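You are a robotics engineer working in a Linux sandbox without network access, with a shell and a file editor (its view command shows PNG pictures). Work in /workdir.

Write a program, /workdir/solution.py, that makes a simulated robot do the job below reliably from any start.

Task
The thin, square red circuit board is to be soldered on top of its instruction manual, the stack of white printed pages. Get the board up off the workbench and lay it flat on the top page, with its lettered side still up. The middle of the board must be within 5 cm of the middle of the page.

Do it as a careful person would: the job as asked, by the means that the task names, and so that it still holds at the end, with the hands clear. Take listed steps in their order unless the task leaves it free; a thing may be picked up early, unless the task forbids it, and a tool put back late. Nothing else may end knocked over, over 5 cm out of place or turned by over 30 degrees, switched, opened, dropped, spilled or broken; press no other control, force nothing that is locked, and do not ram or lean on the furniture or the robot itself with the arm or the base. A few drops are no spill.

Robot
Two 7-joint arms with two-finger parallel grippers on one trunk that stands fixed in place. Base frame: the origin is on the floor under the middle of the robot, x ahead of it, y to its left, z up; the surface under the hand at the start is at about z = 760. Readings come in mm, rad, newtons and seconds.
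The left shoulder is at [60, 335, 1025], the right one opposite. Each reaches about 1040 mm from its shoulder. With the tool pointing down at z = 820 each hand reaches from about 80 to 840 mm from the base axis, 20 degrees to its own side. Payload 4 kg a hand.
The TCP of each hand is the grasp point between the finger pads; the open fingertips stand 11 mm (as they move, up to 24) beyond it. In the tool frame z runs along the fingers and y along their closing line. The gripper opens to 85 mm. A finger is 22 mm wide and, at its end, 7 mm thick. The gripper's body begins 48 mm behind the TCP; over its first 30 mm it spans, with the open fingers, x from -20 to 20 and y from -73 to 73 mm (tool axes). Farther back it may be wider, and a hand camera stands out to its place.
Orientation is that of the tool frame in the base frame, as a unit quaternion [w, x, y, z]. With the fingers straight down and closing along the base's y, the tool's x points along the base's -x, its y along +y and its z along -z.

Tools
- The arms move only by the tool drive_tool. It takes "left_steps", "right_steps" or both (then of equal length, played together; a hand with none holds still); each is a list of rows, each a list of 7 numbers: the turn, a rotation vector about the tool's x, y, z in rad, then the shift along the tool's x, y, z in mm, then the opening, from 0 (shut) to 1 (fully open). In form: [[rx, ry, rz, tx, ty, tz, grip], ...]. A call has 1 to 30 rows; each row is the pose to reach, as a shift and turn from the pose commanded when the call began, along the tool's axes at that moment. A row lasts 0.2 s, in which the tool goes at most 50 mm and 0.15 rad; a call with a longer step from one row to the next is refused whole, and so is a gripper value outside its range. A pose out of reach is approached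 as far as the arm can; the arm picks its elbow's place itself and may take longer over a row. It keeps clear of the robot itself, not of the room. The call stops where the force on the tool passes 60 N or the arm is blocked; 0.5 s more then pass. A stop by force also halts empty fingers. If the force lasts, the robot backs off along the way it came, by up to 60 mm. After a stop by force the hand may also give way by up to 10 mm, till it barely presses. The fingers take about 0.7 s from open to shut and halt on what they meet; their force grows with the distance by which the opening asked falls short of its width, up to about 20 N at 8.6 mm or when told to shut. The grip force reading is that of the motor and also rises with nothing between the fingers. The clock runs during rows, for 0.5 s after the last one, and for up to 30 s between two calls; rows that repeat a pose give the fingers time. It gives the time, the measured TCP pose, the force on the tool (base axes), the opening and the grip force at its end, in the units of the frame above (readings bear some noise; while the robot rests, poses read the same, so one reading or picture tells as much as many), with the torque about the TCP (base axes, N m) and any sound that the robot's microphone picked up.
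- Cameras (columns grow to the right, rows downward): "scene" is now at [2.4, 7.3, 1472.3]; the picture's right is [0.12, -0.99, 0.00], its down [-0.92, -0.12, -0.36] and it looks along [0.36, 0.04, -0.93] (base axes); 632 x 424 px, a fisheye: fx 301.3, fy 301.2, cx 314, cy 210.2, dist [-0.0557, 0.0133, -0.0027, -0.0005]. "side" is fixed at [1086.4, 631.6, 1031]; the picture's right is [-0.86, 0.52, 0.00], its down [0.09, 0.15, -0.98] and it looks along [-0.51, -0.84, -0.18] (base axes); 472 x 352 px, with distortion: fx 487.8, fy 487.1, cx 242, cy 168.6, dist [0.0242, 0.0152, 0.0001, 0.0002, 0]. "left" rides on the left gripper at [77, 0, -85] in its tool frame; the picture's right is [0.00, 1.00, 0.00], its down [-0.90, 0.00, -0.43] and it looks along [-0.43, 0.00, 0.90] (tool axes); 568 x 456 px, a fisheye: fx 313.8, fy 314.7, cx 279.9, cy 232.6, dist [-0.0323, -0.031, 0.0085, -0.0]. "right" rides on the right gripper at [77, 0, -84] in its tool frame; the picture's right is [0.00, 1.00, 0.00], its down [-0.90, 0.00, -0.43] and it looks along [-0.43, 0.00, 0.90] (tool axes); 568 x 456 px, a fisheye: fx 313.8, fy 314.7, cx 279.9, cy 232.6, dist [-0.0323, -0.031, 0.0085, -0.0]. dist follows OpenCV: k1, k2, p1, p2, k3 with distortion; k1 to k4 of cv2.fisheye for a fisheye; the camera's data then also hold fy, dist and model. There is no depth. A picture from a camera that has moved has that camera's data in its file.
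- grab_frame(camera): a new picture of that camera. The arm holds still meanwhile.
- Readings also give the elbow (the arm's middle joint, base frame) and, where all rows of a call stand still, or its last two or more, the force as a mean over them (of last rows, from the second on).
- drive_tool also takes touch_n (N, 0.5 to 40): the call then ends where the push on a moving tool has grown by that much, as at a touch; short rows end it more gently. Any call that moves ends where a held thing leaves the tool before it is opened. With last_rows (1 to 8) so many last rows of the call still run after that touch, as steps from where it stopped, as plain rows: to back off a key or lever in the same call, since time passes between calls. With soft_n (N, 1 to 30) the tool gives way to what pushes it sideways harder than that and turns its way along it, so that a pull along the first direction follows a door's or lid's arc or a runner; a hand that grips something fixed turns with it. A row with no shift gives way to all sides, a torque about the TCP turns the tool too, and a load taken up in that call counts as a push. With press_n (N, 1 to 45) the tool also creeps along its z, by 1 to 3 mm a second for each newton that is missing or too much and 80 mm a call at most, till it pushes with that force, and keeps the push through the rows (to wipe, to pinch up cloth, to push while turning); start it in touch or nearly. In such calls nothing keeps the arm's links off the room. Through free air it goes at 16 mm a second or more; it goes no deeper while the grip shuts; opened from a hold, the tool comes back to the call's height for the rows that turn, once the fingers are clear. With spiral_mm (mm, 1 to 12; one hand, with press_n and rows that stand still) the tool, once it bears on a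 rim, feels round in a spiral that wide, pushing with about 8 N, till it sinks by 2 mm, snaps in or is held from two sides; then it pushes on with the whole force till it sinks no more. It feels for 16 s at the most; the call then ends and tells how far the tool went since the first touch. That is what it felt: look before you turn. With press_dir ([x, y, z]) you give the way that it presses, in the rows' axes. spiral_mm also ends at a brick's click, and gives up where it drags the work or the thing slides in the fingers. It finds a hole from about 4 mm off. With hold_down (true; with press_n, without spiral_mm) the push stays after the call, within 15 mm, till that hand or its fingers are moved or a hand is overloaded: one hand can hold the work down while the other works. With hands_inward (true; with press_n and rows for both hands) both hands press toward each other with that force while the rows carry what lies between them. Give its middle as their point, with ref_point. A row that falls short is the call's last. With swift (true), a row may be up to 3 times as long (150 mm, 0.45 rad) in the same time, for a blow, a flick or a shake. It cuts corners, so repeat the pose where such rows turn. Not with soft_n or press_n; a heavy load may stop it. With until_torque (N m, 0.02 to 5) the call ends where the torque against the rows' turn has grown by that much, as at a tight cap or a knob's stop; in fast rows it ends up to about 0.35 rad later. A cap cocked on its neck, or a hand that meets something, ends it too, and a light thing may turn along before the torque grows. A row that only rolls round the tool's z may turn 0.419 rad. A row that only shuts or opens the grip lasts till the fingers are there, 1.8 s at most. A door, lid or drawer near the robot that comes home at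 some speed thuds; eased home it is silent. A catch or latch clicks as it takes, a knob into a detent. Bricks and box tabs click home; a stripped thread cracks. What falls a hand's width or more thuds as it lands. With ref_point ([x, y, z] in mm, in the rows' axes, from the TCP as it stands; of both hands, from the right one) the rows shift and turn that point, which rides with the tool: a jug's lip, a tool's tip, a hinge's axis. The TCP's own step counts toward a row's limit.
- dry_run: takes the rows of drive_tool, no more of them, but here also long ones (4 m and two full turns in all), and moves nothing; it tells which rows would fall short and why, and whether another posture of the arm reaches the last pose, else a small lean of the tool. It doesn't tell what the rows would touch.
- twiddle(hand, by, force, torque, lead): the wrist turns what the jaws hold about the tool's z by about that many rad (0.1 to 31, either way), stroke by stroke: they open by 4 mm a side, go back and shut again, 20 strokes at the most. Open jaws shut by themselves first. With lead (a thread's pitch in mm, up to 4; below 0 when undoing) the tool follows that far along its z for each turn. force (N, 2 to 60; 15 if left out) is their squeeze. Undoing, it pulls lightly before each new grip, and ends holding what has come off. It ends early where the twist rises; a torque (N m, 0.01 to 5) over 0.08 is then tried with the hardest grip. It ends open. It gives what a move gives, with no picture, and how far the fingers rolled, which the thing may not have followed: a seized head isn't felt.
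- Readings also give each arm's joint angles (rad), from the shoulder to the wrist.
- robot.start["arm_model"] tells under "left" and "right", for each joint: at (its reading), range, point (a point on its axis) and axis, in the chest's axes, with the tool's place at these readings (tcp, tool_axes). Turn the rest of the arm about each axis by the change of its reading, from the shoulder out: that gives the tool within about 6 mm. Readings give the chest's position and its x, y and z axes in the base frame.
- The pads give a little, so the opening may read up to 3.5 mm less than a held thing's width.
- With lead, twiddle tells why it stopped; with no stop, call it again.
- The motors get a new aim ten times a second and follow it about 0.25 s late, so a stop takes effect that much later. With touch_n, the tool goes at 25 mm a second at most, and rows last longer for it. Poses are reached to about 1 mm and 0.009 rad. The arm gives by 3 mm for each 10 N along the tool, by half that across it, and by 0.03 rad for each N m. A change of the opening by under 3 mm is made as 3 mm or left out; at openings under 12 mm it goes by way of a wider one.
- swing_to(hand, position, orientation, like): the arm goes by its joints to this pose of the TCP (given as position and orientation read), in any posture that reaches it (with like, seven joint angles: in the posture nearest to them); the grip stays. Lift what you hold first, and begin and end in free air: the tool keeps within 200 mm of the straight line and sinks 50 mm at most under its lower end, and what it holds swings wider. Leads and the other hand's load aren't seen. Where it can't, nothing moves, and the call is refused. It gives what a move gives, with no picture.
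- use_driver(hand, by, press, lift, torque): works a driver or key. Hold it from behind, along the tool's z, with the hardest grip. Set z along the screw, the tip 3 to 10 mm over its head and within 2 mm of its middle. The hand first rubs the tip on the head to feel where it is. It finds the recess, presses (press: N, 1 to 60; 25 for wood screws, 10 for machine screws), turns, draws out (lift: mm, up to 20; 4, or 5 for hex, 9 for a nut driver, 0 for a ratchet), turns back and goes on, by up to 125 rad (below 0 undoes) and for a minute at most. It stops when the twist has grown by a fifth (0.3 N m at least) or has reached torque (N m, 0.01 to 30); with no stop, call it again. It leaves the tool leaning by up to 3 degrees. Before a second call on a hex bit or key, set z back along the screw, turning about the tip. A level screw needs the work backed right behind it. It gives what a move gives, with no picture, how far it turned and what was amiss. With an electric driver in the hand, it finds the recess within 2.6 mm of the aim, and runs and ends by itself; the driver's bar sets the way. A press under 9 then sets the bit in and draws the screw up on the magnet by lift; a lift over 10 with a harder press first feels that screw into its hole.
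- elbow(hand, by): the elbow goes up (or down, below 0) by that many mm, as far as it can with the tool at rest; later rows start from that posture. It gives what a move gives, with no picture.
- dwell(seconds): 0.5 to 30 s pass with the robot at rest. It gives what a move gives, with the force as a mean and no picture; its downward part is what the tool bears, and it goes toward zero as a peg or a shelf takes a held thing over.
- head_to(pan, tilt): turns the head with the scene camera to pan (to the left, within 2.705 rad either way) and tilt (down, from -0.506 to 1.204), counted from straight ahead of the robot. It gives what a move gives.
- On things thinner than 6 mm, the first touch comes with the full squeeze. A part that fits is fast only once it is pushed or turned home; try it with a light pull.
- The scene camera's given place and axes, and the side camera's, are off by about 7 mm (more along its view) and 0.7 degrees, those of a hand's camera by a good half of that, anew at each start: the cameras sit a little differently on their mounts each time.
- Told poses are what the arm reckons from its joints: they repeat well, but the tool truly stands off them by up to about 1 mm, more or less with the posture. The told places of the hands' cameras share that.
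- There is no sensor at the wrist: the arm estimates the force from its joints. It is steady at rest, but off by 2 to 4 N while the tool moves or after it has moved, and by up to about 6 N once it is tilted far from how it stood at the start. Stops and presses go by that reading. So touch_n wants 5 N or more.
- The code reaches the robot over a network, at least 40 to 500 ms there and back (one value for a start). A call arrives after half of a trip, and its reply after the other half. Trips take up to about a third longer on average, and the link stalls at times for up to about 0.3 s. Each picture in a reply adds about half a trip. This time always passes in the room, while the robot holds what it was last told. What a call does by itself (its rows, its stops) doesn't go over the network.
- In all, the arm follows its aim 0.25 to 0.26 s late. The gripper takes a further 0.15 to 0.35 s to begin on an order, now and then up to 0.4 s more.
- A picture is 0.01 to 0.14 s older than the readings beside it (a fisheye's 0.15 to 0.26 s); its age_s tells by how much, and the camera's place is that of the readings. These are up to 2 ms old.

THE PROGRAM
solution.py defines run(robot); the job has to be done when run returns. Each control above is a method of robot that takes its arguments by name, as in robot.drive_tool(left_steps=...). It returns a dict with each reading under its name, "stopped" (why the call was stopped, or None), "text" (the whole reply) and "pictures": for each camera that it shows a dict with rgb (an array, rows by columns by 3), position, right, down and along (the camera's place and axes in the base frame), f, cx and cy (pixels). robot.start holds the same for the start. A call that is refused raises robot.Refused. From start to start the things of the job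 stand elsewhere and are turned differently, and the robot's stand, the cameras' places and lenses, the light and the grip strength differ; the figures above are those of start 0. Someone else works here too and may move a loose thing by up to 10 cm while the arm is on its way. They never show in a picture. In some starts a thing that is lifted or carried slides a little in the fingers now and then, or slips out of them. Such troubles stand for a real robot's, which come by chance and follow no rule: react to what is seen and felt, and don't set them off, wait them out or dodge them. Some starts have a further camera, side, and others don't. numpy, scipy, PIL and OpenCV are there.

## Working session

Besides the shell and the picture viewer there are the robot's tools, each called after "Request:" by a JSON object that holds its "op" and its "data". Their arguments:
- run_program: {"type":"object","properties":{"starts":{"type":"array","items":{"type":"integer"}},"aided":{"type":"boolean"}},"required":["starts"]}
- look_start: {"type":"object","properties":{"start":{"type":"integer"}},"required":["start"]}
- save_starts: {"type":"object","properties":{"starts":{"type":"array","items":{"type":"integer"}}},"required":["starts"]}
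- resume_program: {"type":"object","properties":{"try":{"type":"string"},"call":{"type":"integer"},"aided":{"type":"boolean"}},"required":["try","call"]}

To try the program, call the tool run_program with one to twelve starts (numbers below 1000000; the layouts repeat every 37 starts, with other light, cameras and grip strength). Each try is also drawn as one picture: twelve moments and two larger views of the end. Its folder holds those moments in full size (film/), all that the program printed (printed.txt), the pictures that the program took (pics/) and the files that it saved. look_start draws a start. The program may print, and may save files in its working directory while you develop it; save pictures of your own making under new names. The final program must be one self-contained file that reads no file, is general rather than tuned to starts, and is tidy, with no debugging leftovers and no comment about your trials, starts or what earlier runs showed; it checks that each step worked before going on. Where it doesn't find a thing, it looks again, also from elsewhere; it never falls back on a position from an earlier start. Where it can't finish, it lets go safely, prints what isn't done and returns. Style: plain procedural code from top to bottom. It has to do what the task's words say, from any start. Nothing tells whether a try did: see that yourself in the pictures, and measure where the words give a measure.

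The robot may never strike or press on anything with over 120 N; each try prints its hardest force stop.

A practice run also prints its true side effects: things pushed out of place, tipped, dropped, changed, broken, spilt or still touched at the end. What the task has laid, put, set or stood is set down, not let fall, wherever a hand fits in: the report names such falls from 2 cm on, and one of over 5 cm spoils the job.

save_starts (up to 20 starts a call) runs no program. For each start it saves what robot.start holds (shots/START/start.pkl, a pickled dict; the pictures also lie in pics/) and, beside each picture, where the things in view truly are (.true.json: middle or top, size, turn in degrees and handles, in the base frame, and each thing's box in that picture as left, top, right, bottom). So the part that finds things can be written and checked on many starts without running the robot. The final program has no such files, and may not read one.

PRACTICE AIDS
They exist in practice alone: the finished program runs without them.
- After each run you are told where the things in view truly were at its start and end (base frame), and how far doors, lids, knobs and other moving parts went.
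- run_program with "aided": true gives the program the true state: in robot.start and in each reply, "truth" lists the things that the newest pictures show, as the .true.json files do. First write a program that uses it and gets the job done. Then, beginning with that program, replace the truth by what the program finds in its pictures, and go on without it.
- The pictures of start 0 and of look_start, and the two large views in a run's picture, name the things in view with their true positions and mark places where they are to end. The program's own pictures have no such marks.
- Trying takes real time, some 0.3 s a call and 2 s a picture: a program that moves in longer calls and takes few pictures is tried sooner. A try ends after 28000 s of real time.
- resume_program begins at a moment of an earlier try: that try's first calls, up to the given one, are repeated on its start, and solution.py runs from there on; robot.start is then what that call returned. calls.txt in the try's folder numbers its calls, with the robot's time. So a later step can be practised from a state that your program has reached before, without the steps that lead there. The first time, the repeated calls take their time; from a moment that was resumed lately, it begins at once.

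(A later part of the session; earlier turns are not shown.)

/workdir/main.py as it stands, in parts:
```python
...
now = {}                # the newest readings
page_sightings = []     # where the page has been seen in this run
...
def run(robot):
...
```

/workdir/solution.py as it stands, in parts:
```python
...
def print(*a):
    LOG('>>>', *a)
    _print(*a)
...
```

```bash
cd /workdir && cat mk.sh && ./mk.sh clean && wc -l solution.py && cat solution.py
```

```text
#!/bin/bash
cd /workdir
if [ "$1" = clean ]; then grep -v '#DBG' main.py > solution.py; else cat main.py dbg.py > solution.py; fi
python3 -c "import ast;ast.parse(open('solution.py').read())"
667 solution.py
"""Lay the thin red circuit board on the middle of its manual.

The board is wider than the jaws and too thin for a pinch by its edges. So one hand slides it part way over the
bench's front edge, takes it there by its faces and lays it down far edge first, while the other hand watches.
"""
import cv2
import numpy as np
from scipy.ndimage import map_coordinates
from scipy.optimize import minimize
from scipy.spatial.transform import Rotation

X, Y, UP = np.eye(3)
SIDE = {"left": 1, "right": -1}
OTHER = {"left": "right", "right": "left"}

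# Lengths are in mm. Headings are those of the left hand; the right hand mirrors them.
BOARD, BOARD_THICKNESS = 100.0, 1.6
PAGE, STACK_HEIGHT = (280.0, 216.0), 5.0
BENCH_HEIGHT = 760.0
SHOULDER = np.array([60.0, 335.0, 1025.0])
FULL_GAP, SLIDE_GAP, GRIP_GAP, RELEASE_GAP, PAPER_GAP = 85.3, 50.0, 36.0, 26.0, 20.0
GRIP_SPOT = 405.0       # so far to its own side an arm has room to hold its hand level at the edge
INSET = 12.0            # the board's middle stays so far inside the edge
LANE = 35.0             # and so far inside while it is slid along the edge
GRIP_DEPTH = 33.0       # of the board between the pads
LEAST_DEPTH = 10.0      # below which the board would droop
EDGE_CLEARANCE = 7.0    # between the lower finger and the bench
CARRY_HEIGHT = 20.0     # of the board's far edge over the bench
STRETCH = 35.0          # so far at a time it is carried over the page
HOVER_HEIGHT = 160.0
GRIP_HEADING, CARRY_HEADING = np.radians(-55), np.radians(-70)
SLIDE_HEADING = np.radians(35)
CARRY_PITCH = np.radians(25)
HEAD_TILT = 0.95
UPRIGHT_POSTURE = [-0.5, 0.45, -0.7, 1.5, 0.3, 1.25, 2.1]
LEVEL_POSTURE = [-1.6, 1.12, -0.2, 2.07, -0.7, 1.42, -1.65]
SLIDE_FORCE, PAPER_FORCE = 10.0, 3.5
AIM = 32.0              # the board counts as on the page's middle within this distance
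ATTEMPTS = 10
LOST_TOUCH = "left the tool"

now = {}                # the newest readings
page_sightings = []     # where the page has been seen in this run


class Setback(Exception):
    """A step did not work."""


# Geometry

def heading(angle):
    return np.array([np.cos(angle), np.sin(angle), 0.0])


def bearing(vector):
    return np.arctan2(vector[1], vector[0])


def turned(angle):
    return Rotation.from_rotvec(angle * UP).as_matrix()


def square_turn(angle):
    """The smallest turn that does the same to a square."""
    return (angle + np.pi / 4) % (np.pi / 2) - np.pi / 4


def apart(a, b):
    return np.linalg.norm((a - b)[:2])


def overlap(board, page, margin):
    """Whether the board's outline, grown by a margin, meets the page's; each is given by its middle and turn."""
    outlines = [(middle[:2].tolist(), size, float(np.degrees(turn)))
                for (middle, turn), size in ((board, (BOARD + 2 * margin,) * 2), (page, PAGE))]
    return cv2.rotatedRectangleIntersection(*outlines)[0] != cv2.INTERSECT_NONE


def upright(yaw, lean=0.0):
    """Tool axes with the fingers down, leaning toward the heading yaw, and the camera behind them."""
    z = np.sin(lean) * heading(yaw) - np.cos(lean) * UP
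    y = heading(yaw + np.pi / 2)
    return np.column_stack([np.cross(y, z), y, z])


def sideways(hand, yaw, pitch=0.0):
    """Tool axes with one finger over the other, pitched down toward the heading yaw, and the camera inboard."""
    z = np.cos(pitch) * heading(yaw) - np.sin(pitch) * UP
    y = -SIDE[hand] * (np.sin(pitch) * heading(yaw) + np.cos(pitch) * UP)
    return np.column_stack([np.cross(y, z), y, z])


def fingertip(gap):
    """How far the fingertips stand beyond the TCP; their links swing forward as they shut."""
    return np.sqrt(57.5 ** 2 - (gap / 2 - 5.65) ** 2) - 33


# Seeing

def project(picture, points):
    """Pixel column and row of base-frame points in a fisheye picture, and whether they are in view."""
    rays = points - picture["position"]
    x, y, z = rays @ picture["right"], rays @ picture["down"], rays @ picture["along"]
    radius = np.hypot(x, y) + 1e-9
    angle = np.arctan2(radius, z)
    bent = angle * (1 + sum(k * angle ** (2 * i + 2) for i, k in enumerate(picture["dist"])))
    col = picture["cx"] + picture["f"] * bent * x / radius
    row = picture["cy"] + picture["fy"] * bent * y / radius
    rows, cols = picture["rgb"].shape[:2]
    return col, row, (angle < 1.0) & (col > 0) & (col < cols - 1) & (row > 0) & (row < rows - 1)


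def plane_view(picture, middle, half, step, axes=(X, Y)):
    """The picture redrawn on a square patch of a plane (rows along its first axis); black where out of view."""
    ticks = np.arange(-half, half + step / 2, step)
    points = middle + ticks[:, None, None] * axes[0] + ticks[None, :, None] * axes[1]
    col, row, seen = project(picture, points)
    rgb = cv2.GaussianBlur(picture["rgb"].astype(np.float32), (0, 0), 0.6)
    return cv2.remap(rgb, col.astype(np.float32), row.astype(np.float32), cv2.INTER_LINEAR) * seen[..., None]


def redness(view):
    return (view[..., 0] - view[..., 1:].max(axis=2)) / (view[..., 0] + 8)


def find_board(picture, middle, half, axes=(X, Y)):
    """Middle of the red square on a plane and its turn from the plane's first axis, or None."""
    step = 3.0
    red = np.clip((redness(plane_view(picture, middle, half, step, axes)) - 0.4) / 0.3, 0, 1)
    a, b = np.mgrid[-28:29, -28:29] * step
    fill, place, turn = 0.0, None, None
    for angle in np.radians(np.arange(0, 90, 7.5)):
        ring = np.maximum(abs(a * np.cos(angle) + b * np.sin(angle)), abs(b * np.cos(angle) - a * np.sin(angle)))
        inside, outside = ring < BOARD / 2, (ring >= BOARD / 2) & (ring < BOARD / 2 + 10)
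        kernel = ((inside - 0.5 * outside) / inside.sum()).astype(np.float32)
        fit = cv2.filter2D(red, -1, kernel, borderType=cv2.BORDER_CONSTANT)
        if fit.max() > fill:
            fill, place, turn = fit.max(), np.array(np.unravel_index(fit.argmax(), fit.shape)) * step - half, angle
    if fill < 0.35:
        return None

    middle = middle + place @ np.array(axes)
    view = plane_view(picture, middle, 100, 1.0, axes)
    red = np.clip(view[..., 0] - view[..., 1], 0, None) * np.clip(redness(view) / 0.3, 0, 1)
    red = np.clip(red / np.median(red[redness(view) > 0.5]) / 0.8, 0, 1)
    along = np.linspace(-0.45, 0.45, 24)[:, None, None]

    def misfit(square, image, reach):
        row, col, degrees, size = square
        normals = np.array([heading(np.radians(degrees + 90 * k))[:2] for k in range(4)])
        border = np.array([row, col]) + size * (normals / 2 + along * np.roll(normals, 1, axis=0))
        inner, outer = (map_coordinates(image, (border + way * reach * normals).T, order=1) for way in (-1, 1))
        return (outer - inner).mean() + ((size - BOARD) / 40) ** 2

    square = np.array([100, 100, np.degrees(turn), BOARD])
    for blur in (4.0, 2.0):
        options = {"initial_simplex": np.vstack([square, square + blur * np.eye(4)]), "xatol": 0.05}
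        square = minimize(misfit, square, (cv2.GaussianBlur(red, (0, 0), blur), blur), "Nelder-Mead", options=options).x
    return middle + (square[:2] - 100) @ np.array(axes), np.radians(square[2])


def find_edge(picture, near, half):
    """The bench's front edge near a point on the bench: a point of it and its normal onto the bench, or None."""
    step = half / 200
    view = plane_view(picture, near, half, step)
    light = cv2.GaussianBlur(view[..., 1], (0, 0), 1.0)
    plain = ((view.max(axis=2) > 28) & (redness(view) < 0.25)).astype(np.uint8)
    plain = cv2.erode(plain, np.ones((7, 7))) > 0
    behind = light[200:260][plain[200:260]]
    if len(behind) < 1000:
        return None
    bench = np.percentile(behind, 60)
    inner, outer = np.roll(light, -2, axis=0), np.roll(light, 2, axis=0)
    drop = np.clip(np.log((inner + 5) / (outer + 5)), 0, 0.6) * plain
    drop *= (np.roll(light, -4, axis=0) > 0.65 * bench) & (np.roll(light, 4, axis=0) < 0.88 * bench)
    drop[:4] = 0
    angles = np.radians(np.arange(-15, 15.1, 0.25))
    rows, cols = np.mgrid[:215, :401]
    lines = np.array([map_coordinates(drop, [rows - np.tan(angle) * (cols - 200), cols], order=1).mean(axis=1)
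                      for angle in angles])
    strength = lines.max(axis=0)
    if strength.max() < 0.08:
        return None
    lines[:, :max(np.flatnonzero(strength > 0.55 * strength.max())[-1] - 8, 0)] = 0
    best, row = np.unravel_index(lines.argmax(), lines.shape)
    peak = np.arange(max(row - 3, 0), min(row + 4, lines.shape[1]))
    return near + (np.average(peak, weights=lines[best, peak] ** 2) - 200) * step * X, heading(angles[best])


def without_arms(picture):
    """The picture with the arms blacked out, since they are as white as paper."""
    rgb = picture["rgb"].copy()
    for hand in SIDE:
        position, axes = pose(hand)
        palm, wrist = position - 120 * axes[:, 2], position - 310 * axes[:, 2]
        for ball in np.vstack([np.linspace(palm, wrist, 8), np.linspace(wrist, now[hand + "_elbow"], 12)]):
            col, row, seen = project(picture, ball)
            if seen:
                radius = picture["f"] * 60 / np.linalg.norm(ball - picture["position"])
                cv2.circle(rgb, (int(col), int(row)), int(radius), (0, 0, 0), -1)
    return {**picture, "rgb": rgb}


def find_page(picture, middle, half):
    """Middle and turn of the page, a rectangle of its size, lighter and bluer than the bench round it; or None."""
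    step = 4.0
    view = plane_view(without_arms(picture), middle, half, step)
    logs, light = np.log(view + 5), view.min(axis=2)
    if (light > 20).sum() < 2000:
        return None
    paper = logs.mean(axis=2) + 2 * (logs[..., 2] - logs[..., 1])
    pale = ((light > 0.55 * np.median(light[light > 20])) & (abs(logs[..., 0] - logs[..., 1]) < 0.3)).astype(np.float32)
    count = len(view)
    length, width = (round(size / step / 2) for size in PAGE)
    border_seen, page = 0.0, None
    for degrees in np.arange(0, 180, 1.5):
        turn = cv2.getRotationMatrix2D(((count - 1) / 2,) * 2, degrees, 1)
        tone, known = (cv2.warpAffine(image, turn, (count, count)) for image in (paper, pale))
        fit = 0
        for axis, depth, window in ((0, length, (2 * width + 1, 1)), (1, width, (1, 2 * length + 1))):
            rise = np.clip((np.roll(tone, -2, axis) - np.roll(tone, 2, axis)) / 0.12, -1, 1)
            rise *= (np.roll(known, -2, axis) > 0.9) & (np.roll(known, 2, axis) > 0.9)
            rise = cv2.boxFilter(rise, -1, window, normalize=False, borderType=cv2.BORDER_CONSTANT)
            fit = fit + np.roll(rise, depth, axis) - np.roll(rise, -depth, axis)
        fit = cv2.GaussianBlur(fit, (0, 0), 1.0) / (4 * (length + width))
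        if fit.max() > border_seen:
            row, col = np.unravel_index(fit.argmax(), fit.shape)
            col, row = cv2.invertAffineTransform(turn) @ [col, row, 1]
            border_seen = fit.max()
            page = middle + (row * step - half) * X + (col * step - half) * Y, -np.radians(degrees)
    # Loose sheets that have shifted spoil the outline, so less of it will do where the page was just seen.
    if border_seen < 0.38 or (border_seen < 0.56 and not any(apart(page[0], place) < 80 for place in page_sightings)):
        return None
    page_sightings.append(page[0])
    return page


def look(robot, camera):
    return robot.grab_frame(camera=camera)["pictures"][camera]


# Moving

def pose(hand):
    w, x, y, z = now[hand + "_orientation"]
    return np.array(now[hand + "_position"], float), Rotation.from_quat([x, y, z, w]).as_matrix()


def drive(robot, hand, waypoints, gap, step=35.0, **options):
    """Goes straight from pose to pose, at most step mm a row. Returns why it was stopped, or None."""
    path = [pose(hand)]
    for position, axes in waypoints:
        start, start_axes = path[-1]
        turn = Rotation.from_matrix(start_axes.T @ axes).as_rotvec()
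        count = int(max(np.linalg.norm(position - start) / step, np.linalg.norm(turn) / min(step / 100, 0.12))) + 1
        path += [(start + (position - start) * part, start_axes @ Rotation.from_rotvec(turn * part).as_matrix())
                 for part in np.arange(1, count + 1) / count]
    for first in range(1, len(path), 30):
        start, start_axes = pose(hand)
        if np.linalg.norm(start - path[first - 1][0]) > 12:
            raise Setback(f"the {hand} hand fell behind on its way")
        rows = [[*Rotation.from_matrix(start_axes.T @ axes).as_rotvec().tolist(),
                 *(start_axes.T @ (position - start)).tolist(), gap / FULL_GAP]
                for position, axes in path[first:first + 30]]
        now.update(robot.drive_tool(**{hand + "_steps": rows}, **options))
        if now["stopped"]:
            return now["stopped"]
    return None


def check_pose(hand, position, axes):
    reached, reached_axes = pose(hand)
    if np.linalg.norm(reached - position) > 10 or Rotation.from_matrix(reached_axes.T @ axes).magnitude() > 0.08:
        raise Setback(f"the {hand} hand did not get to {np.round(position)}")


def move(robot, hand, waypoints, gap, step=35.0, **options):
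    """Like drive, where the hand has to arrive."""
    stopped = drive(robot, hand, waypoints, gap, step, **options)
    if stopped:
        raise Setback(stopped)
    check_pose(hand, *waypoints[-1])


def swing(robot, hand, position, axes, posture):
    x, y, z, w = Rotation.from_matrix(axes).as_quat().tolist()
    now.update(robot.swing_to(hand=hand, position=position.tolist(), orientation=[w, x, y, z], like=posture))
    check_pose(hand, position, axes)


def set_gap(robot, hand, gap):
    now.update(robot.drive_tool(**{hand + "_steps": [[0, 0, 0, 0, 0, 0, gap / FULL_GAP]]}))


def touch_down(robot, hand, place, axes, gap, step):
    """Lowers the fingertips until they rest on a place. Returns what the upward force read in free air."""
    position = place - fingertip(gap) * axes[:, 2] + 11 * abs(axes[2, 0]) * UP
    move(robot, hand, [(position + 60 * UP, axes), (position + 12 * UP, axes)], gap)
    idle = now[hand + "_force"][2]
    if not drive(robot, hand, [(position - 15 * UP, axes)], gap, step, touch_n=5):
        raise Setback("the fingertips felt nothing")
    return idle


def rub(robot, hand, goal, goal_axes, gap, force, step):
    """Moves the fingertips level to a pose while they press down; each call first builds up the push."""
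    for _ in range(8):
        position, axes = pose(hand)
        length = apart(goal, position)
        part = min(1.0, 25 * step / (length + 1e-6))
        spin = Rotation.from_rotvec(part * Rotation.from_matrix(goal_axes @ axes.T).as_rotvec()).as_matrix()
        waypoints = [(position, axes)] * 4 + [(position + part * (goal - position) * [1, 1, 0], spin @ axes)]
        stopped = drive(robot, hand, waypoints, gap, min(step, 2 + length / 15),
                        press_n=max(force, 1.0), press_dir=(axes.T @ -UP).tolist())
< truncated lines 322-366 >
...ns(17)))], FULL_GAP)
    if stopped:
        raise Setback(stopped)


def search(robot, find, name, height):
    """Looks over the bench with the head, then with the hands from above, then with the head turned."""
    middle = np.array([650, 0, BENCH_HEIGHT + height])
    # The head's aim is its pan; that of a hand is how far beyond the middle it looks.
    views = [("scene", 0.0), ("left", 120), ("right", 120), ("left", -120), ("scene", 0.5), ("scene", -0.5)]
    for camera, aim in views:
        if camera == "scene":
            turn_head(robot, aim)
        else:
            watch(robot, camera, middle + aim * X)
        found = find(look(robot, camera), middle, 600)
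        park(robot)
        if found is not None:
            return found
    raise Setback(f"the {name} is not to be seen")


def see_board_on_page(robot, watcher, page):
    """Board and page, both from one picture of the watching hand or else of the head."""
    for camera in (watcher, "scene"):
        picture = look(robot, camera)
        board, sheet = find_board(picture, page + BOARD_THICKNESS * UP, 300), find_page(picture, page, 340)
        if board is not None and sheet is not None:
            return board, sheet
    raise Setback("the board and the manual are not to be seen together")


def see_edge(robot, picture, middle):
    """A point of the bench's edge in front of the board, and the edge's normal onto the bench."""
    near = np.array([*middle[:2], BENCH_HEIGHT])
    edge = find_edge(picture, near, 160) or find_edge(picture, near, 320) or find_edge(look(robot, "scene"), near, 600)
    if edge is None:
        raise Setback("the bench's edge is not to be seen")
    return edge


def slide(robot, hand, middle, route, turn):
    """Sets two fingertips on the board and slides it along the route of its middle, turning it on the way.

    Returns where the board should be afterwards, at the height at which the fingers felt it.
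    """
    touch_down(robot, hand, middle + turned(-turn) @ (12 * X), upright(SIDE[hand] * SLIDE_HEADING - turn), SLIDE_GAP, 2)
    board = find_board(look(robot, hand), middle, 201)
    if board is None or apart(board[0], middle) > 10:
        return middle if board is None else board[0]

    position, axes = pose(hand)
    lengths = np.cumsum([apart(a, b) for a, b in zip([middle, *route], route)]) + 1e-6
    for place, length in zip(route, lengths):
        spin = turned(turn * length / lengths[-1])
        rub(robot, hand, place + spin @ (position - middle), spin @ axes, SLIDE_GAP, SLIDE_FORCE, 12)
    return np.array([*route[-1][:2], position[2] - fingertip(SLIDE_GAP)])


def bring_to_edge(robot, hand, middle):
    """Slides the board until it juts over the edge, a side facing the way the hand will come.

    Returns its middle, that way, how far inside the edge the middle lies, and the edge's normal.
    """
    side = SIDE[hand]
    axes = upright(side * SLIDE_HEADING)
    for _ in range(10):
        stopped = drive(robot, hand, [(middle + 12 * X + HOVER_HEIGHT * UP, axes)], SLIDE_GAP)
        picture = look(robot, hand)
        board = find_board(picture, middle, 201)
        if stopped or board is None:
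            raise Setback(stopped or "the board is not under the hand")
        aimed_at, (middle, turn) = middle, board
        if apart(middle, aimed_at) > 40:
            continue
        point, normal = see_edge(robot, picture, middle)
        inset = (middle - point) @ normal
        wanted = bearing(normal) + side * GRIP_HEADING
        turn = square_turn(wanted - turn)
        along = np.cross(UP, normal) * (side * GRIP_SPOT - middle[1])
        if np.linalg.norm(along) > 40 or abs(turn) > np.radians(7):
            lane = middle + (LANE - inset) * normal
            route = [lane + along]
            if np.linalg.norm(along) < 40:
                # A turn needs some travel as well, or the fingertips would skid on the board.
                route.insert(0, lane - 40 * side * Y)
            elif inset > 70:
                route.insert(0, lane)
            middle = slide(robot, hand, middle, route, turn)
        elif not INSET - 3 < inset < INSET + 5:
            middle = slide(robot, hand, middle, [middle + (INSET - inset) * normal], turn)
        else:
            # A second look, a quarter turn on, cancels the error of the camera's mount.
            spin = turned(side * np.pi / 2)
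            move(robot, hand, [(pose(hand)[0], spin @ axes)], SLIDE_GAP)
            second = find_board(look(robot, hand), middle, 201)
            if second is not None and apart(second[0], middle) < 25:
                error = np.linalg.solve(spin[:2, :2] - np.eye(2), (second[0] - middle)[:2])
                return middle - [*error, 0], wanted - turn, inset, normal
        rise(robot, hand, SLIDE_GAP)
    raise Setback("the board did not come to lie over the edge")


def check_unmoved(robot, seen):
    """Makes sure that the head still sees the board where it saw it before."""
    board = find_board(look(robot, "scene"), seen, 201)
    if board is None or apart(board[0], seen) > 8:
        raise Setback("the board is no longer where it was")


def grip(robot, hand, middle, yaw, inset, normal):
    """Takes the jutting part of the board by its faces. Returns the board's middle in the tool's axes."""
    axes = sideways(hand, yaw)
    across, forward = axes[:, 0], axes[:, 2]
    # The fingers keep off the bench by gripping nearer to the corner that juts out.
    tip = middle - (BOARD / 2 - GRIP_DEPTH) * forward
    aside = (inset + (tip - middle) @ normal + EDGE_CLEARANCE) / -(across @ normal) + 11
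    position = tip + np.clip(aside, 0, 34) * across - fingertip(0) * forward
    ready = position - (GRIP_DEPTH + 16) * forward

    seen = find_board(look(robot, "scene"), middle, 201)
    if seen is None or apart(seen[0], middle) > 50:
        raise Setback("the head does not see the board at the edge")
    set_gap(robot, hand, GRIP_GAP)
    swing(robot, hand, ready + 140 * UP, axes, LEVEL_POSTURE)
    check_unmoved(robot, seen[0])
    move(robot, hand, [(ready + 30 * UP, axes)], GRIP_GAP)
    move(robot, hand, [(ready, axes)], GRIP_GAP, step=8)
    check_unmoved(robot, seen[0])
    try:
        if drive(robot, hand, [(position, axes)], GRIP_GAP, step=5, touch_n=7):
            position = position - min((position - pose(hand)[0]) @ normal + 3, 12) * normal
            drive(robot, hand, [(position, axes)], GRIP_GAP, step=5, touch_n=7)
        check_pose(hand, position, axes)
        check_unmoved(robot, seen[0])
        set_gap(robot, hand, 0)
        if not holds_board(hand):
            raise Setback("the fingers did not get hold of the board")
    except Setback:
        set_gap(robot, hand, GRIP_GAP)
        drive(robot, hand, [(ready, axes)], GRIP_GAP, step=8)
        raise
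    return axes.T @ (middle - pose(hand)[0]) * [1, 0, 1]


def held_pose(hand, held, place, lowest, yaw, pitch=CARRY_PITCH):
    """The tool pose that puts the held board's middle over a place and its lowest corner at a height."""
    middle, turn = held
    axes = sideways(hand, yaw, pitch)
    drop = np.sin(pitch) * BOARD / 2 * (abs(np.cos(turn)) + abs(np.sin(turn))) + BOARD_THICKNESS / 2
    return np.array([*place[:2], lowest + drop]) - axes @ middle, axes


def held_place(hand, held):
    """Where the held board's middle is, and the hand's heading."""
    position, axes = pose(hand)
    return position + axes @ held[0], bearing(axes[:, 2])


def carry(robot, hand, waypoints, step):
    stopped = drive(robot, hand, waypoints, 0, step)
    if not holds_board(hand):
        raise Setback("the board has slipped out of the fingers")
    if stopped:
        raise Setback(stopped)
    check_pose(hand, *waypoints[-1])


def see_held(picture, hand, held):
    """How the board sits in the fingers now: its middle in the tool's axes and its turn about their closing line."""
    position, axes = pose(hand)
    board = find_board(picture, position + axes @ held[0], 90, (axes[:, 2], axes[:, 0]))
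    return held if board is None else (axes.T @ (board[0] - position), square_turn(board[1]))


def lay_down(robot, hand, held, place):
    """Sets the board's far edge on a surface, lowers its near edge on the lower finger and draws that out."""
    yaw = bearing(pose(hand)[1][:, 2])
    drive(robot, hand, [held_pose(hand, held, place, place[2] + 4, yaw)], 0, step=3, touch_n=7)
    position, axes = pose(hand)
    tip = np.array([*(position + fingertip(0) * axes[:, 2])[:2], place[2]])
    for gap in (13, 19, RELEASE_GAP):
        set_gap(robot, hand, gap)
    extra = 0.0
    for _ in range(3):
        for back, height, degrees in ((13, 9.5, 33), (12, 8.5, 43), (40, 8.5, 46)):
            axes = sideways(hand, yaw, np.radians(degrees))
            lower_tip = fingertip(RELEASE_GAP) * axes[:, 2] + SIDE[hand] * RELEASE_GAP / 2 * axes[:, 1]
            tip = tip - back * heading(yaw)
            position = tip + height * UP - lower_tip
            while drive(robot, hand, [(position + extra * UP, axes)], RELEASE_GAP, step=3, touch_n=7) and extra < 12:
                extra += 3
        board = find_board(look(robot, OTHER[hand]), place + BOARD_THICKNESS * UP, 150)
        if board is None or (board[0] - tip) @ heading(yaw) > 0.45 * BOARD:
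            break
        # The board still rides on the finger; on a steeper slope it slides forward.
        drive(robot, hand, [(position + (extra + 20) * UP, axes)], RELEASE_GAP, step=4)
    axes = sideways(hand, yaw, CARRY_PITCH)
    drive(robot, hand, [(pose(hand)[0] + 25 * UP - 15 * heading(yaw), axes)], RELEASE_GAP, step=6)
    rise(robot, hand, RELEASE_GAP)
    drive(robot, hand, [(pose(hand)[0] - 130 * heading(yaw), axes)], RELEASE_GAP)


def take_to_page(robot, hand, held, bench, page):
    """Lifts the gripped board, carries it low over the bench and lays it on the page. Returns the page's middle."""
    side, low = SIDE[hand], bench + CARRY_HEIGHT
    start, yaw = held_place(hand, held)
    # The way leads along the free front of the bench, and from there onto the page.
    lane = start + 60 * X - 30 * side * Y
    before_page = np.array([max(page[0] - 225, start[0] + 140), page[1] + side * 100, lane[2]])
    try:
        # The gripper's body only clears the bench with the hand pitched down.
        carry(robot, hand, [held_pose(hand, held, start + 20 * part * X, low - 6 * (1 - part), yaw, part * CARRY_PITCH)
                            for part in np.linspace(0, 1, 6)], step=7)
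        carry(robot, hand, [held_pose(hand, held, place, low, side * CARRY_HEADING)
                            for place in (lane, (lane + 2 * before_page) / 3)], step=20)
        carry(robot, hand, [held_pose(hand, held, before_page, low, side * CARRY_HEADING)], step=20)
        for _ in range(20):
            picture = look(robot, OTHER[hand])
            held = see_held(picture, hand, held)
            seen = find_page(picture, page, 340)
            page = page if seen is None else seen[0]
            here, yaw = held_place(hand, held)
            if apart(here, page) < 12:
                break
            if fingertip(0) + BOARD / 2 - held[0][2] < LEAST_DEPTH:
                raise Setback("the board has slid too far out of the fingers")
            # A board that slips would drag the loose sheets along, so it is checked after each short stretch.
            part = min(1.0, STRETCH / apart(here, page))
            yaw += part * (side * GRIP_HEADING - yaw)
            carry(robot, hand, [held_pose(hand, held, here + part * (page - here), low, yaw)], step=12)
    except (Setback, robot.Refused):
        if holds_board(hand):
            here = held_place(hand, held)[0]
            place, height = (here, bench + STACK_HEIGHT) if apart(here, page) < 150 else ((here + lane) / 2, bench)
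            lay_down(robot, hand, held, np.array([*place[:2], height]))
        raise
    lay_down(robot, hand, held, np.array([*page[:2], bench + STACK_HEIGHT]))
    return page


def reach_onto_paper(robot, hand, place):
    """Leans a hand out from its shoulder and sets its fingertips down lightly. Returns the force to press with."""
    outward = place - SHOULDER * [1, SIDE[hand], 1]
    lean = np.arcsin(np.clip((np.linalg.norm(outward[:2]) - 660) / 330, 0.3, 0.55))
    axes = upright(bearing(outward), lean)
    move(robot, hand, [(place - 100 * axes[:, 2] + 80 * UP, axes)], PAPER_GAP)
    return touch_down(robot, hand, place, axes, PAPER_GAP, 1) + PAPER_FORCE


def slide_on_paper(robot, hand, page):
    """Slides a board that has come down on the page to its middle, or away from it if it only leans on the rim.

    The other hand pins the loose sheets meanwhile.
    """
    holder, aside = OTHER[hand], SIDE[hand] * Y
    watch(robot, holder, page)
    board, sheet = see_board_on_page(robot, holder, page)
    middle, page = board[0], sheet[0]
    if apart(middle, page) < AIM:
        return
    inward = heading(bearing(page - middle))
    if overlap(board, sheet, -25):
        pin, spot, goal = page - 90 * aside, middle + 15 * inward + 22 * aside, page + 10 * aside
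    else:
        pin, spot, goal = page, middle - 32 * inward, middle - 90 * inward
    force = reach_onto_paper(robot, holder, pin)
    position, axes = pose(holder)
    drive(robot, holder, [(position, axes)] * 4, PAPER_GAP,
          press_n=max(force, 1.0), press_dir=(axes.T @ -UP).tolist(), hold_down=True)
    force = reach_onto_paper(robot, hand, spot)
    position, axes = pose(hand)
    rub(robot, hand, position + goal - middle, axes, PAPER_GAP, force, 5)


def attempt(robot):
    """One go at the job, from wherever the board lies. Returns whether it was seen on the page's middle."""
    park(robot)
    board = search(robot, find_board, "board", BOARD_THICKNESS)
    page = search(robot, find_page, "manual", STACK_HEIGHT)
    if apart(board[0], page[0]) < AIM:
        return True
    if overlap(board, page, 8):
        slide_on_paper(robot, "left" if board[0][1] > page[0][1] else "right", page[0])
        return False
    hand = "left" if board[0][1] > 0 else "right"
    middle, yaw, inset, normal = bring_to_edge(robot, hand, board[0])
    watch(robot, OTHER[hand], page[0])
    held = grip(robot, hand, middle, yaw, inset, normal), 0.0
    page = take_to_page(robot, hand, held, middle[2] - BOARD_THICKNESS, page[0])
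    board, page = see_board_on_page(robot, OTHER[hand], page)
    return apart(board[0], page[0]) < AIM


def run(robot):
    now.update(robot.start)
    for _ in range(ATTEMPTS):
        try:
            if attempt(robot):
                print("The board lies on the middle of the top page.")
                return
        except (Setback, robot.Refused) as trouble:
            print("Setback:", trouble)
    try:
        park(robot)
    except (Setback, robot.Refused) as trouble:
        print("The hands could not be parked:", trouble)
    print("Not done: the board does not lie on the middle of the top page.")
```

```bash
cd /workdir && sed -n 318,372p solution.py; echo ------; grep -n -i -E 'DBG|LOG\(|truth|start [0-9]|trial|debug' solution.py; awk 'length>120{print FILENAME": "FNR": "length}' solution.py; python3 -m pyflakes solution.py 2>&1 | head; python3 - <<'E'
import ast,re
s=open('solution.py').read()
t=ast.parse(s)
names=[]
for n in t.body:
    if isinstance(n,(ast.FunctionDef,ast.ClassDef)): names.append(n.name)
    elif isinstance(n,ast.Assign):
        for x in ast.walk(n.targets[0]):
            if isinstance(x,ast.Name): names.append(x.id)
for n in names:
    c=len(re.findall(r'\b'+n+r'\b',s))
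    if c<2: print('unused',n)
E
```

```text
        if part == 1 and not stopped:
            return
    raise Setback("the fingertips keep losing touch with the board")


def rise(robot, hand, gap):
    """Straight up from the bench, gently at first. The robot may stop once, where the fingers leave a thing."""
    position, axes = pose(hand)
    height = BENCH_HEIGHT + HOVER_HEIGHT
    if position[2] < height - 15:
        drive(robot, hand, [(position + 15 * UP, axes)], gap, step=4)
        drive(robot, hand, [(np.array([*position[:2], height]), axes)], gap)
    if pose(hand)[0][2] < height - 50:
        raise Setback(f"the {hand} hand cannot rise")


def turn_head(robot, pan):
    if not np.allclose(now["head pan, tilt"], (pan, HEAD_TILT), atol=0.02):
        now.update(robot.head_to(pan=pan, tilt=HEAD_TILT))


def park(robot):
    """The head straight ahead, and both hands up and out to their sides, where they hide nothing from it."""
    turn_head(robot, 0.0)
    for hand in SIDE:
        rise(robot, hand, np.clip(now[hand + "_finger_gap"], 0, FULL_GAP))
    for hand in sorted(SIDE, key=lambda hand: -pose(hand)[0][2]):
        position = np.array([480, SIDE[hand] * 340, BENCH_HEIGHT + 250])
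        if np.linalg.norm(pose(hand)[0] - position) > 10:
            swing(robot, hand, position, upright(SIDE[hand] * SLIDE_HEADING), UPRIGHT_POSTURE)


def holds_board(hand):
    return 0.6 < now[hand + "_finger_gap"] < 5 and now[hand + "_grip_force"] > 3


# The steps of the job

def watch(robot, hand, place):
    """Brings a hand's camera to where it looks down on a place, high enough for the other hand to work there."""
    yaw = -SIDE[hand] * np.radians(20)
    position = np.array([*(place - 160 * heading(yaw) + SIDE[hand] * 20 * Y)[:2], BENCH_HEIGHT + 280])
    stopped = drive(robot, hand, [(position, upright(yaw, np.radians(17)))], FULL_GAP)
    if stopped:
        raise Setback(stopped)


def search(robot, find, name, height):
    """Looks over the bench with the head, then with the hands from above, then with the head turned."""
    middle = np.array([650, 0, BENCH_HEIGHT + height])
    # The head's aim is its pan; that of a hand is how far beyond the middle it looks.
    views = [("scene", 0.0), ("left", 120), ("right", 120), ("left", -120), ("scene", 0.5), ("scene", -0.5)]
    for camera, aim in views:
        if camera == "scene":
            turn_head(robot, aim)
------
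175:    drop = np.clip(np.log((inner + 5) / (outer + 5)), 0, 0.6) * plain
209:    logs, light = np.log(view + 5), view.min(axis=2)
python3.13: No module named pyflakes
```

```bash
cd /workdir && python3 - <<'E'
s=open('main.py').read()
a="def run(robot):\n"
i=s.index(a)
print(s[i:i+400])
s=s.replace("    now.update(robot.start)\n","    now.update(robot.start)\n    page_sightings.clear()\n",1)
open('main.py','w').write(s)
E
cp main.py main_v9.py; ./mk.sh clean; tail -20 solution.py; md5sum solution.py
```

```text
def run(robot):
    now.update(robot.start)
    for _ in range(ATTEMPTS):
        try:
            if attempt(robot):
                print("The board lies on the middle of the top page.")
                return
        except (Setback, robot.Refused) as trouble:
            print("Setback:", trouble)
            CHECK(robot, 'setback', 'scene', None)  #DBG
    try:
        park(robot)
    except 
    page = take_to_page(robot, hand, held, middle[2] - BOARD_THICKNESS, page[0])
    board, page = see_board_on_page(robot, OTHER[hand], page)
    return apart(board[0], page[0]) < AIM


def run(robot):
    now.update(robot.start)
    page_sightings.clear()
    for _ in range(ATTEMPTS):
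        try:
            if attempt(robot):
                print("The board lies on the middle of the top page.")
                return
        except (Setback, robot.Refused) as trouble:
            print("Setback:", trouble)
    try:
        park(robot)
    except (Setback, robot.Refused) as trouble:
        print("The hands could not be parked:", trouble)
    print("Not done: the board does not lie on the middle of the top page.")
f7f598ec4fdfbb2dbcbec8a321dcb424  solution.py
```

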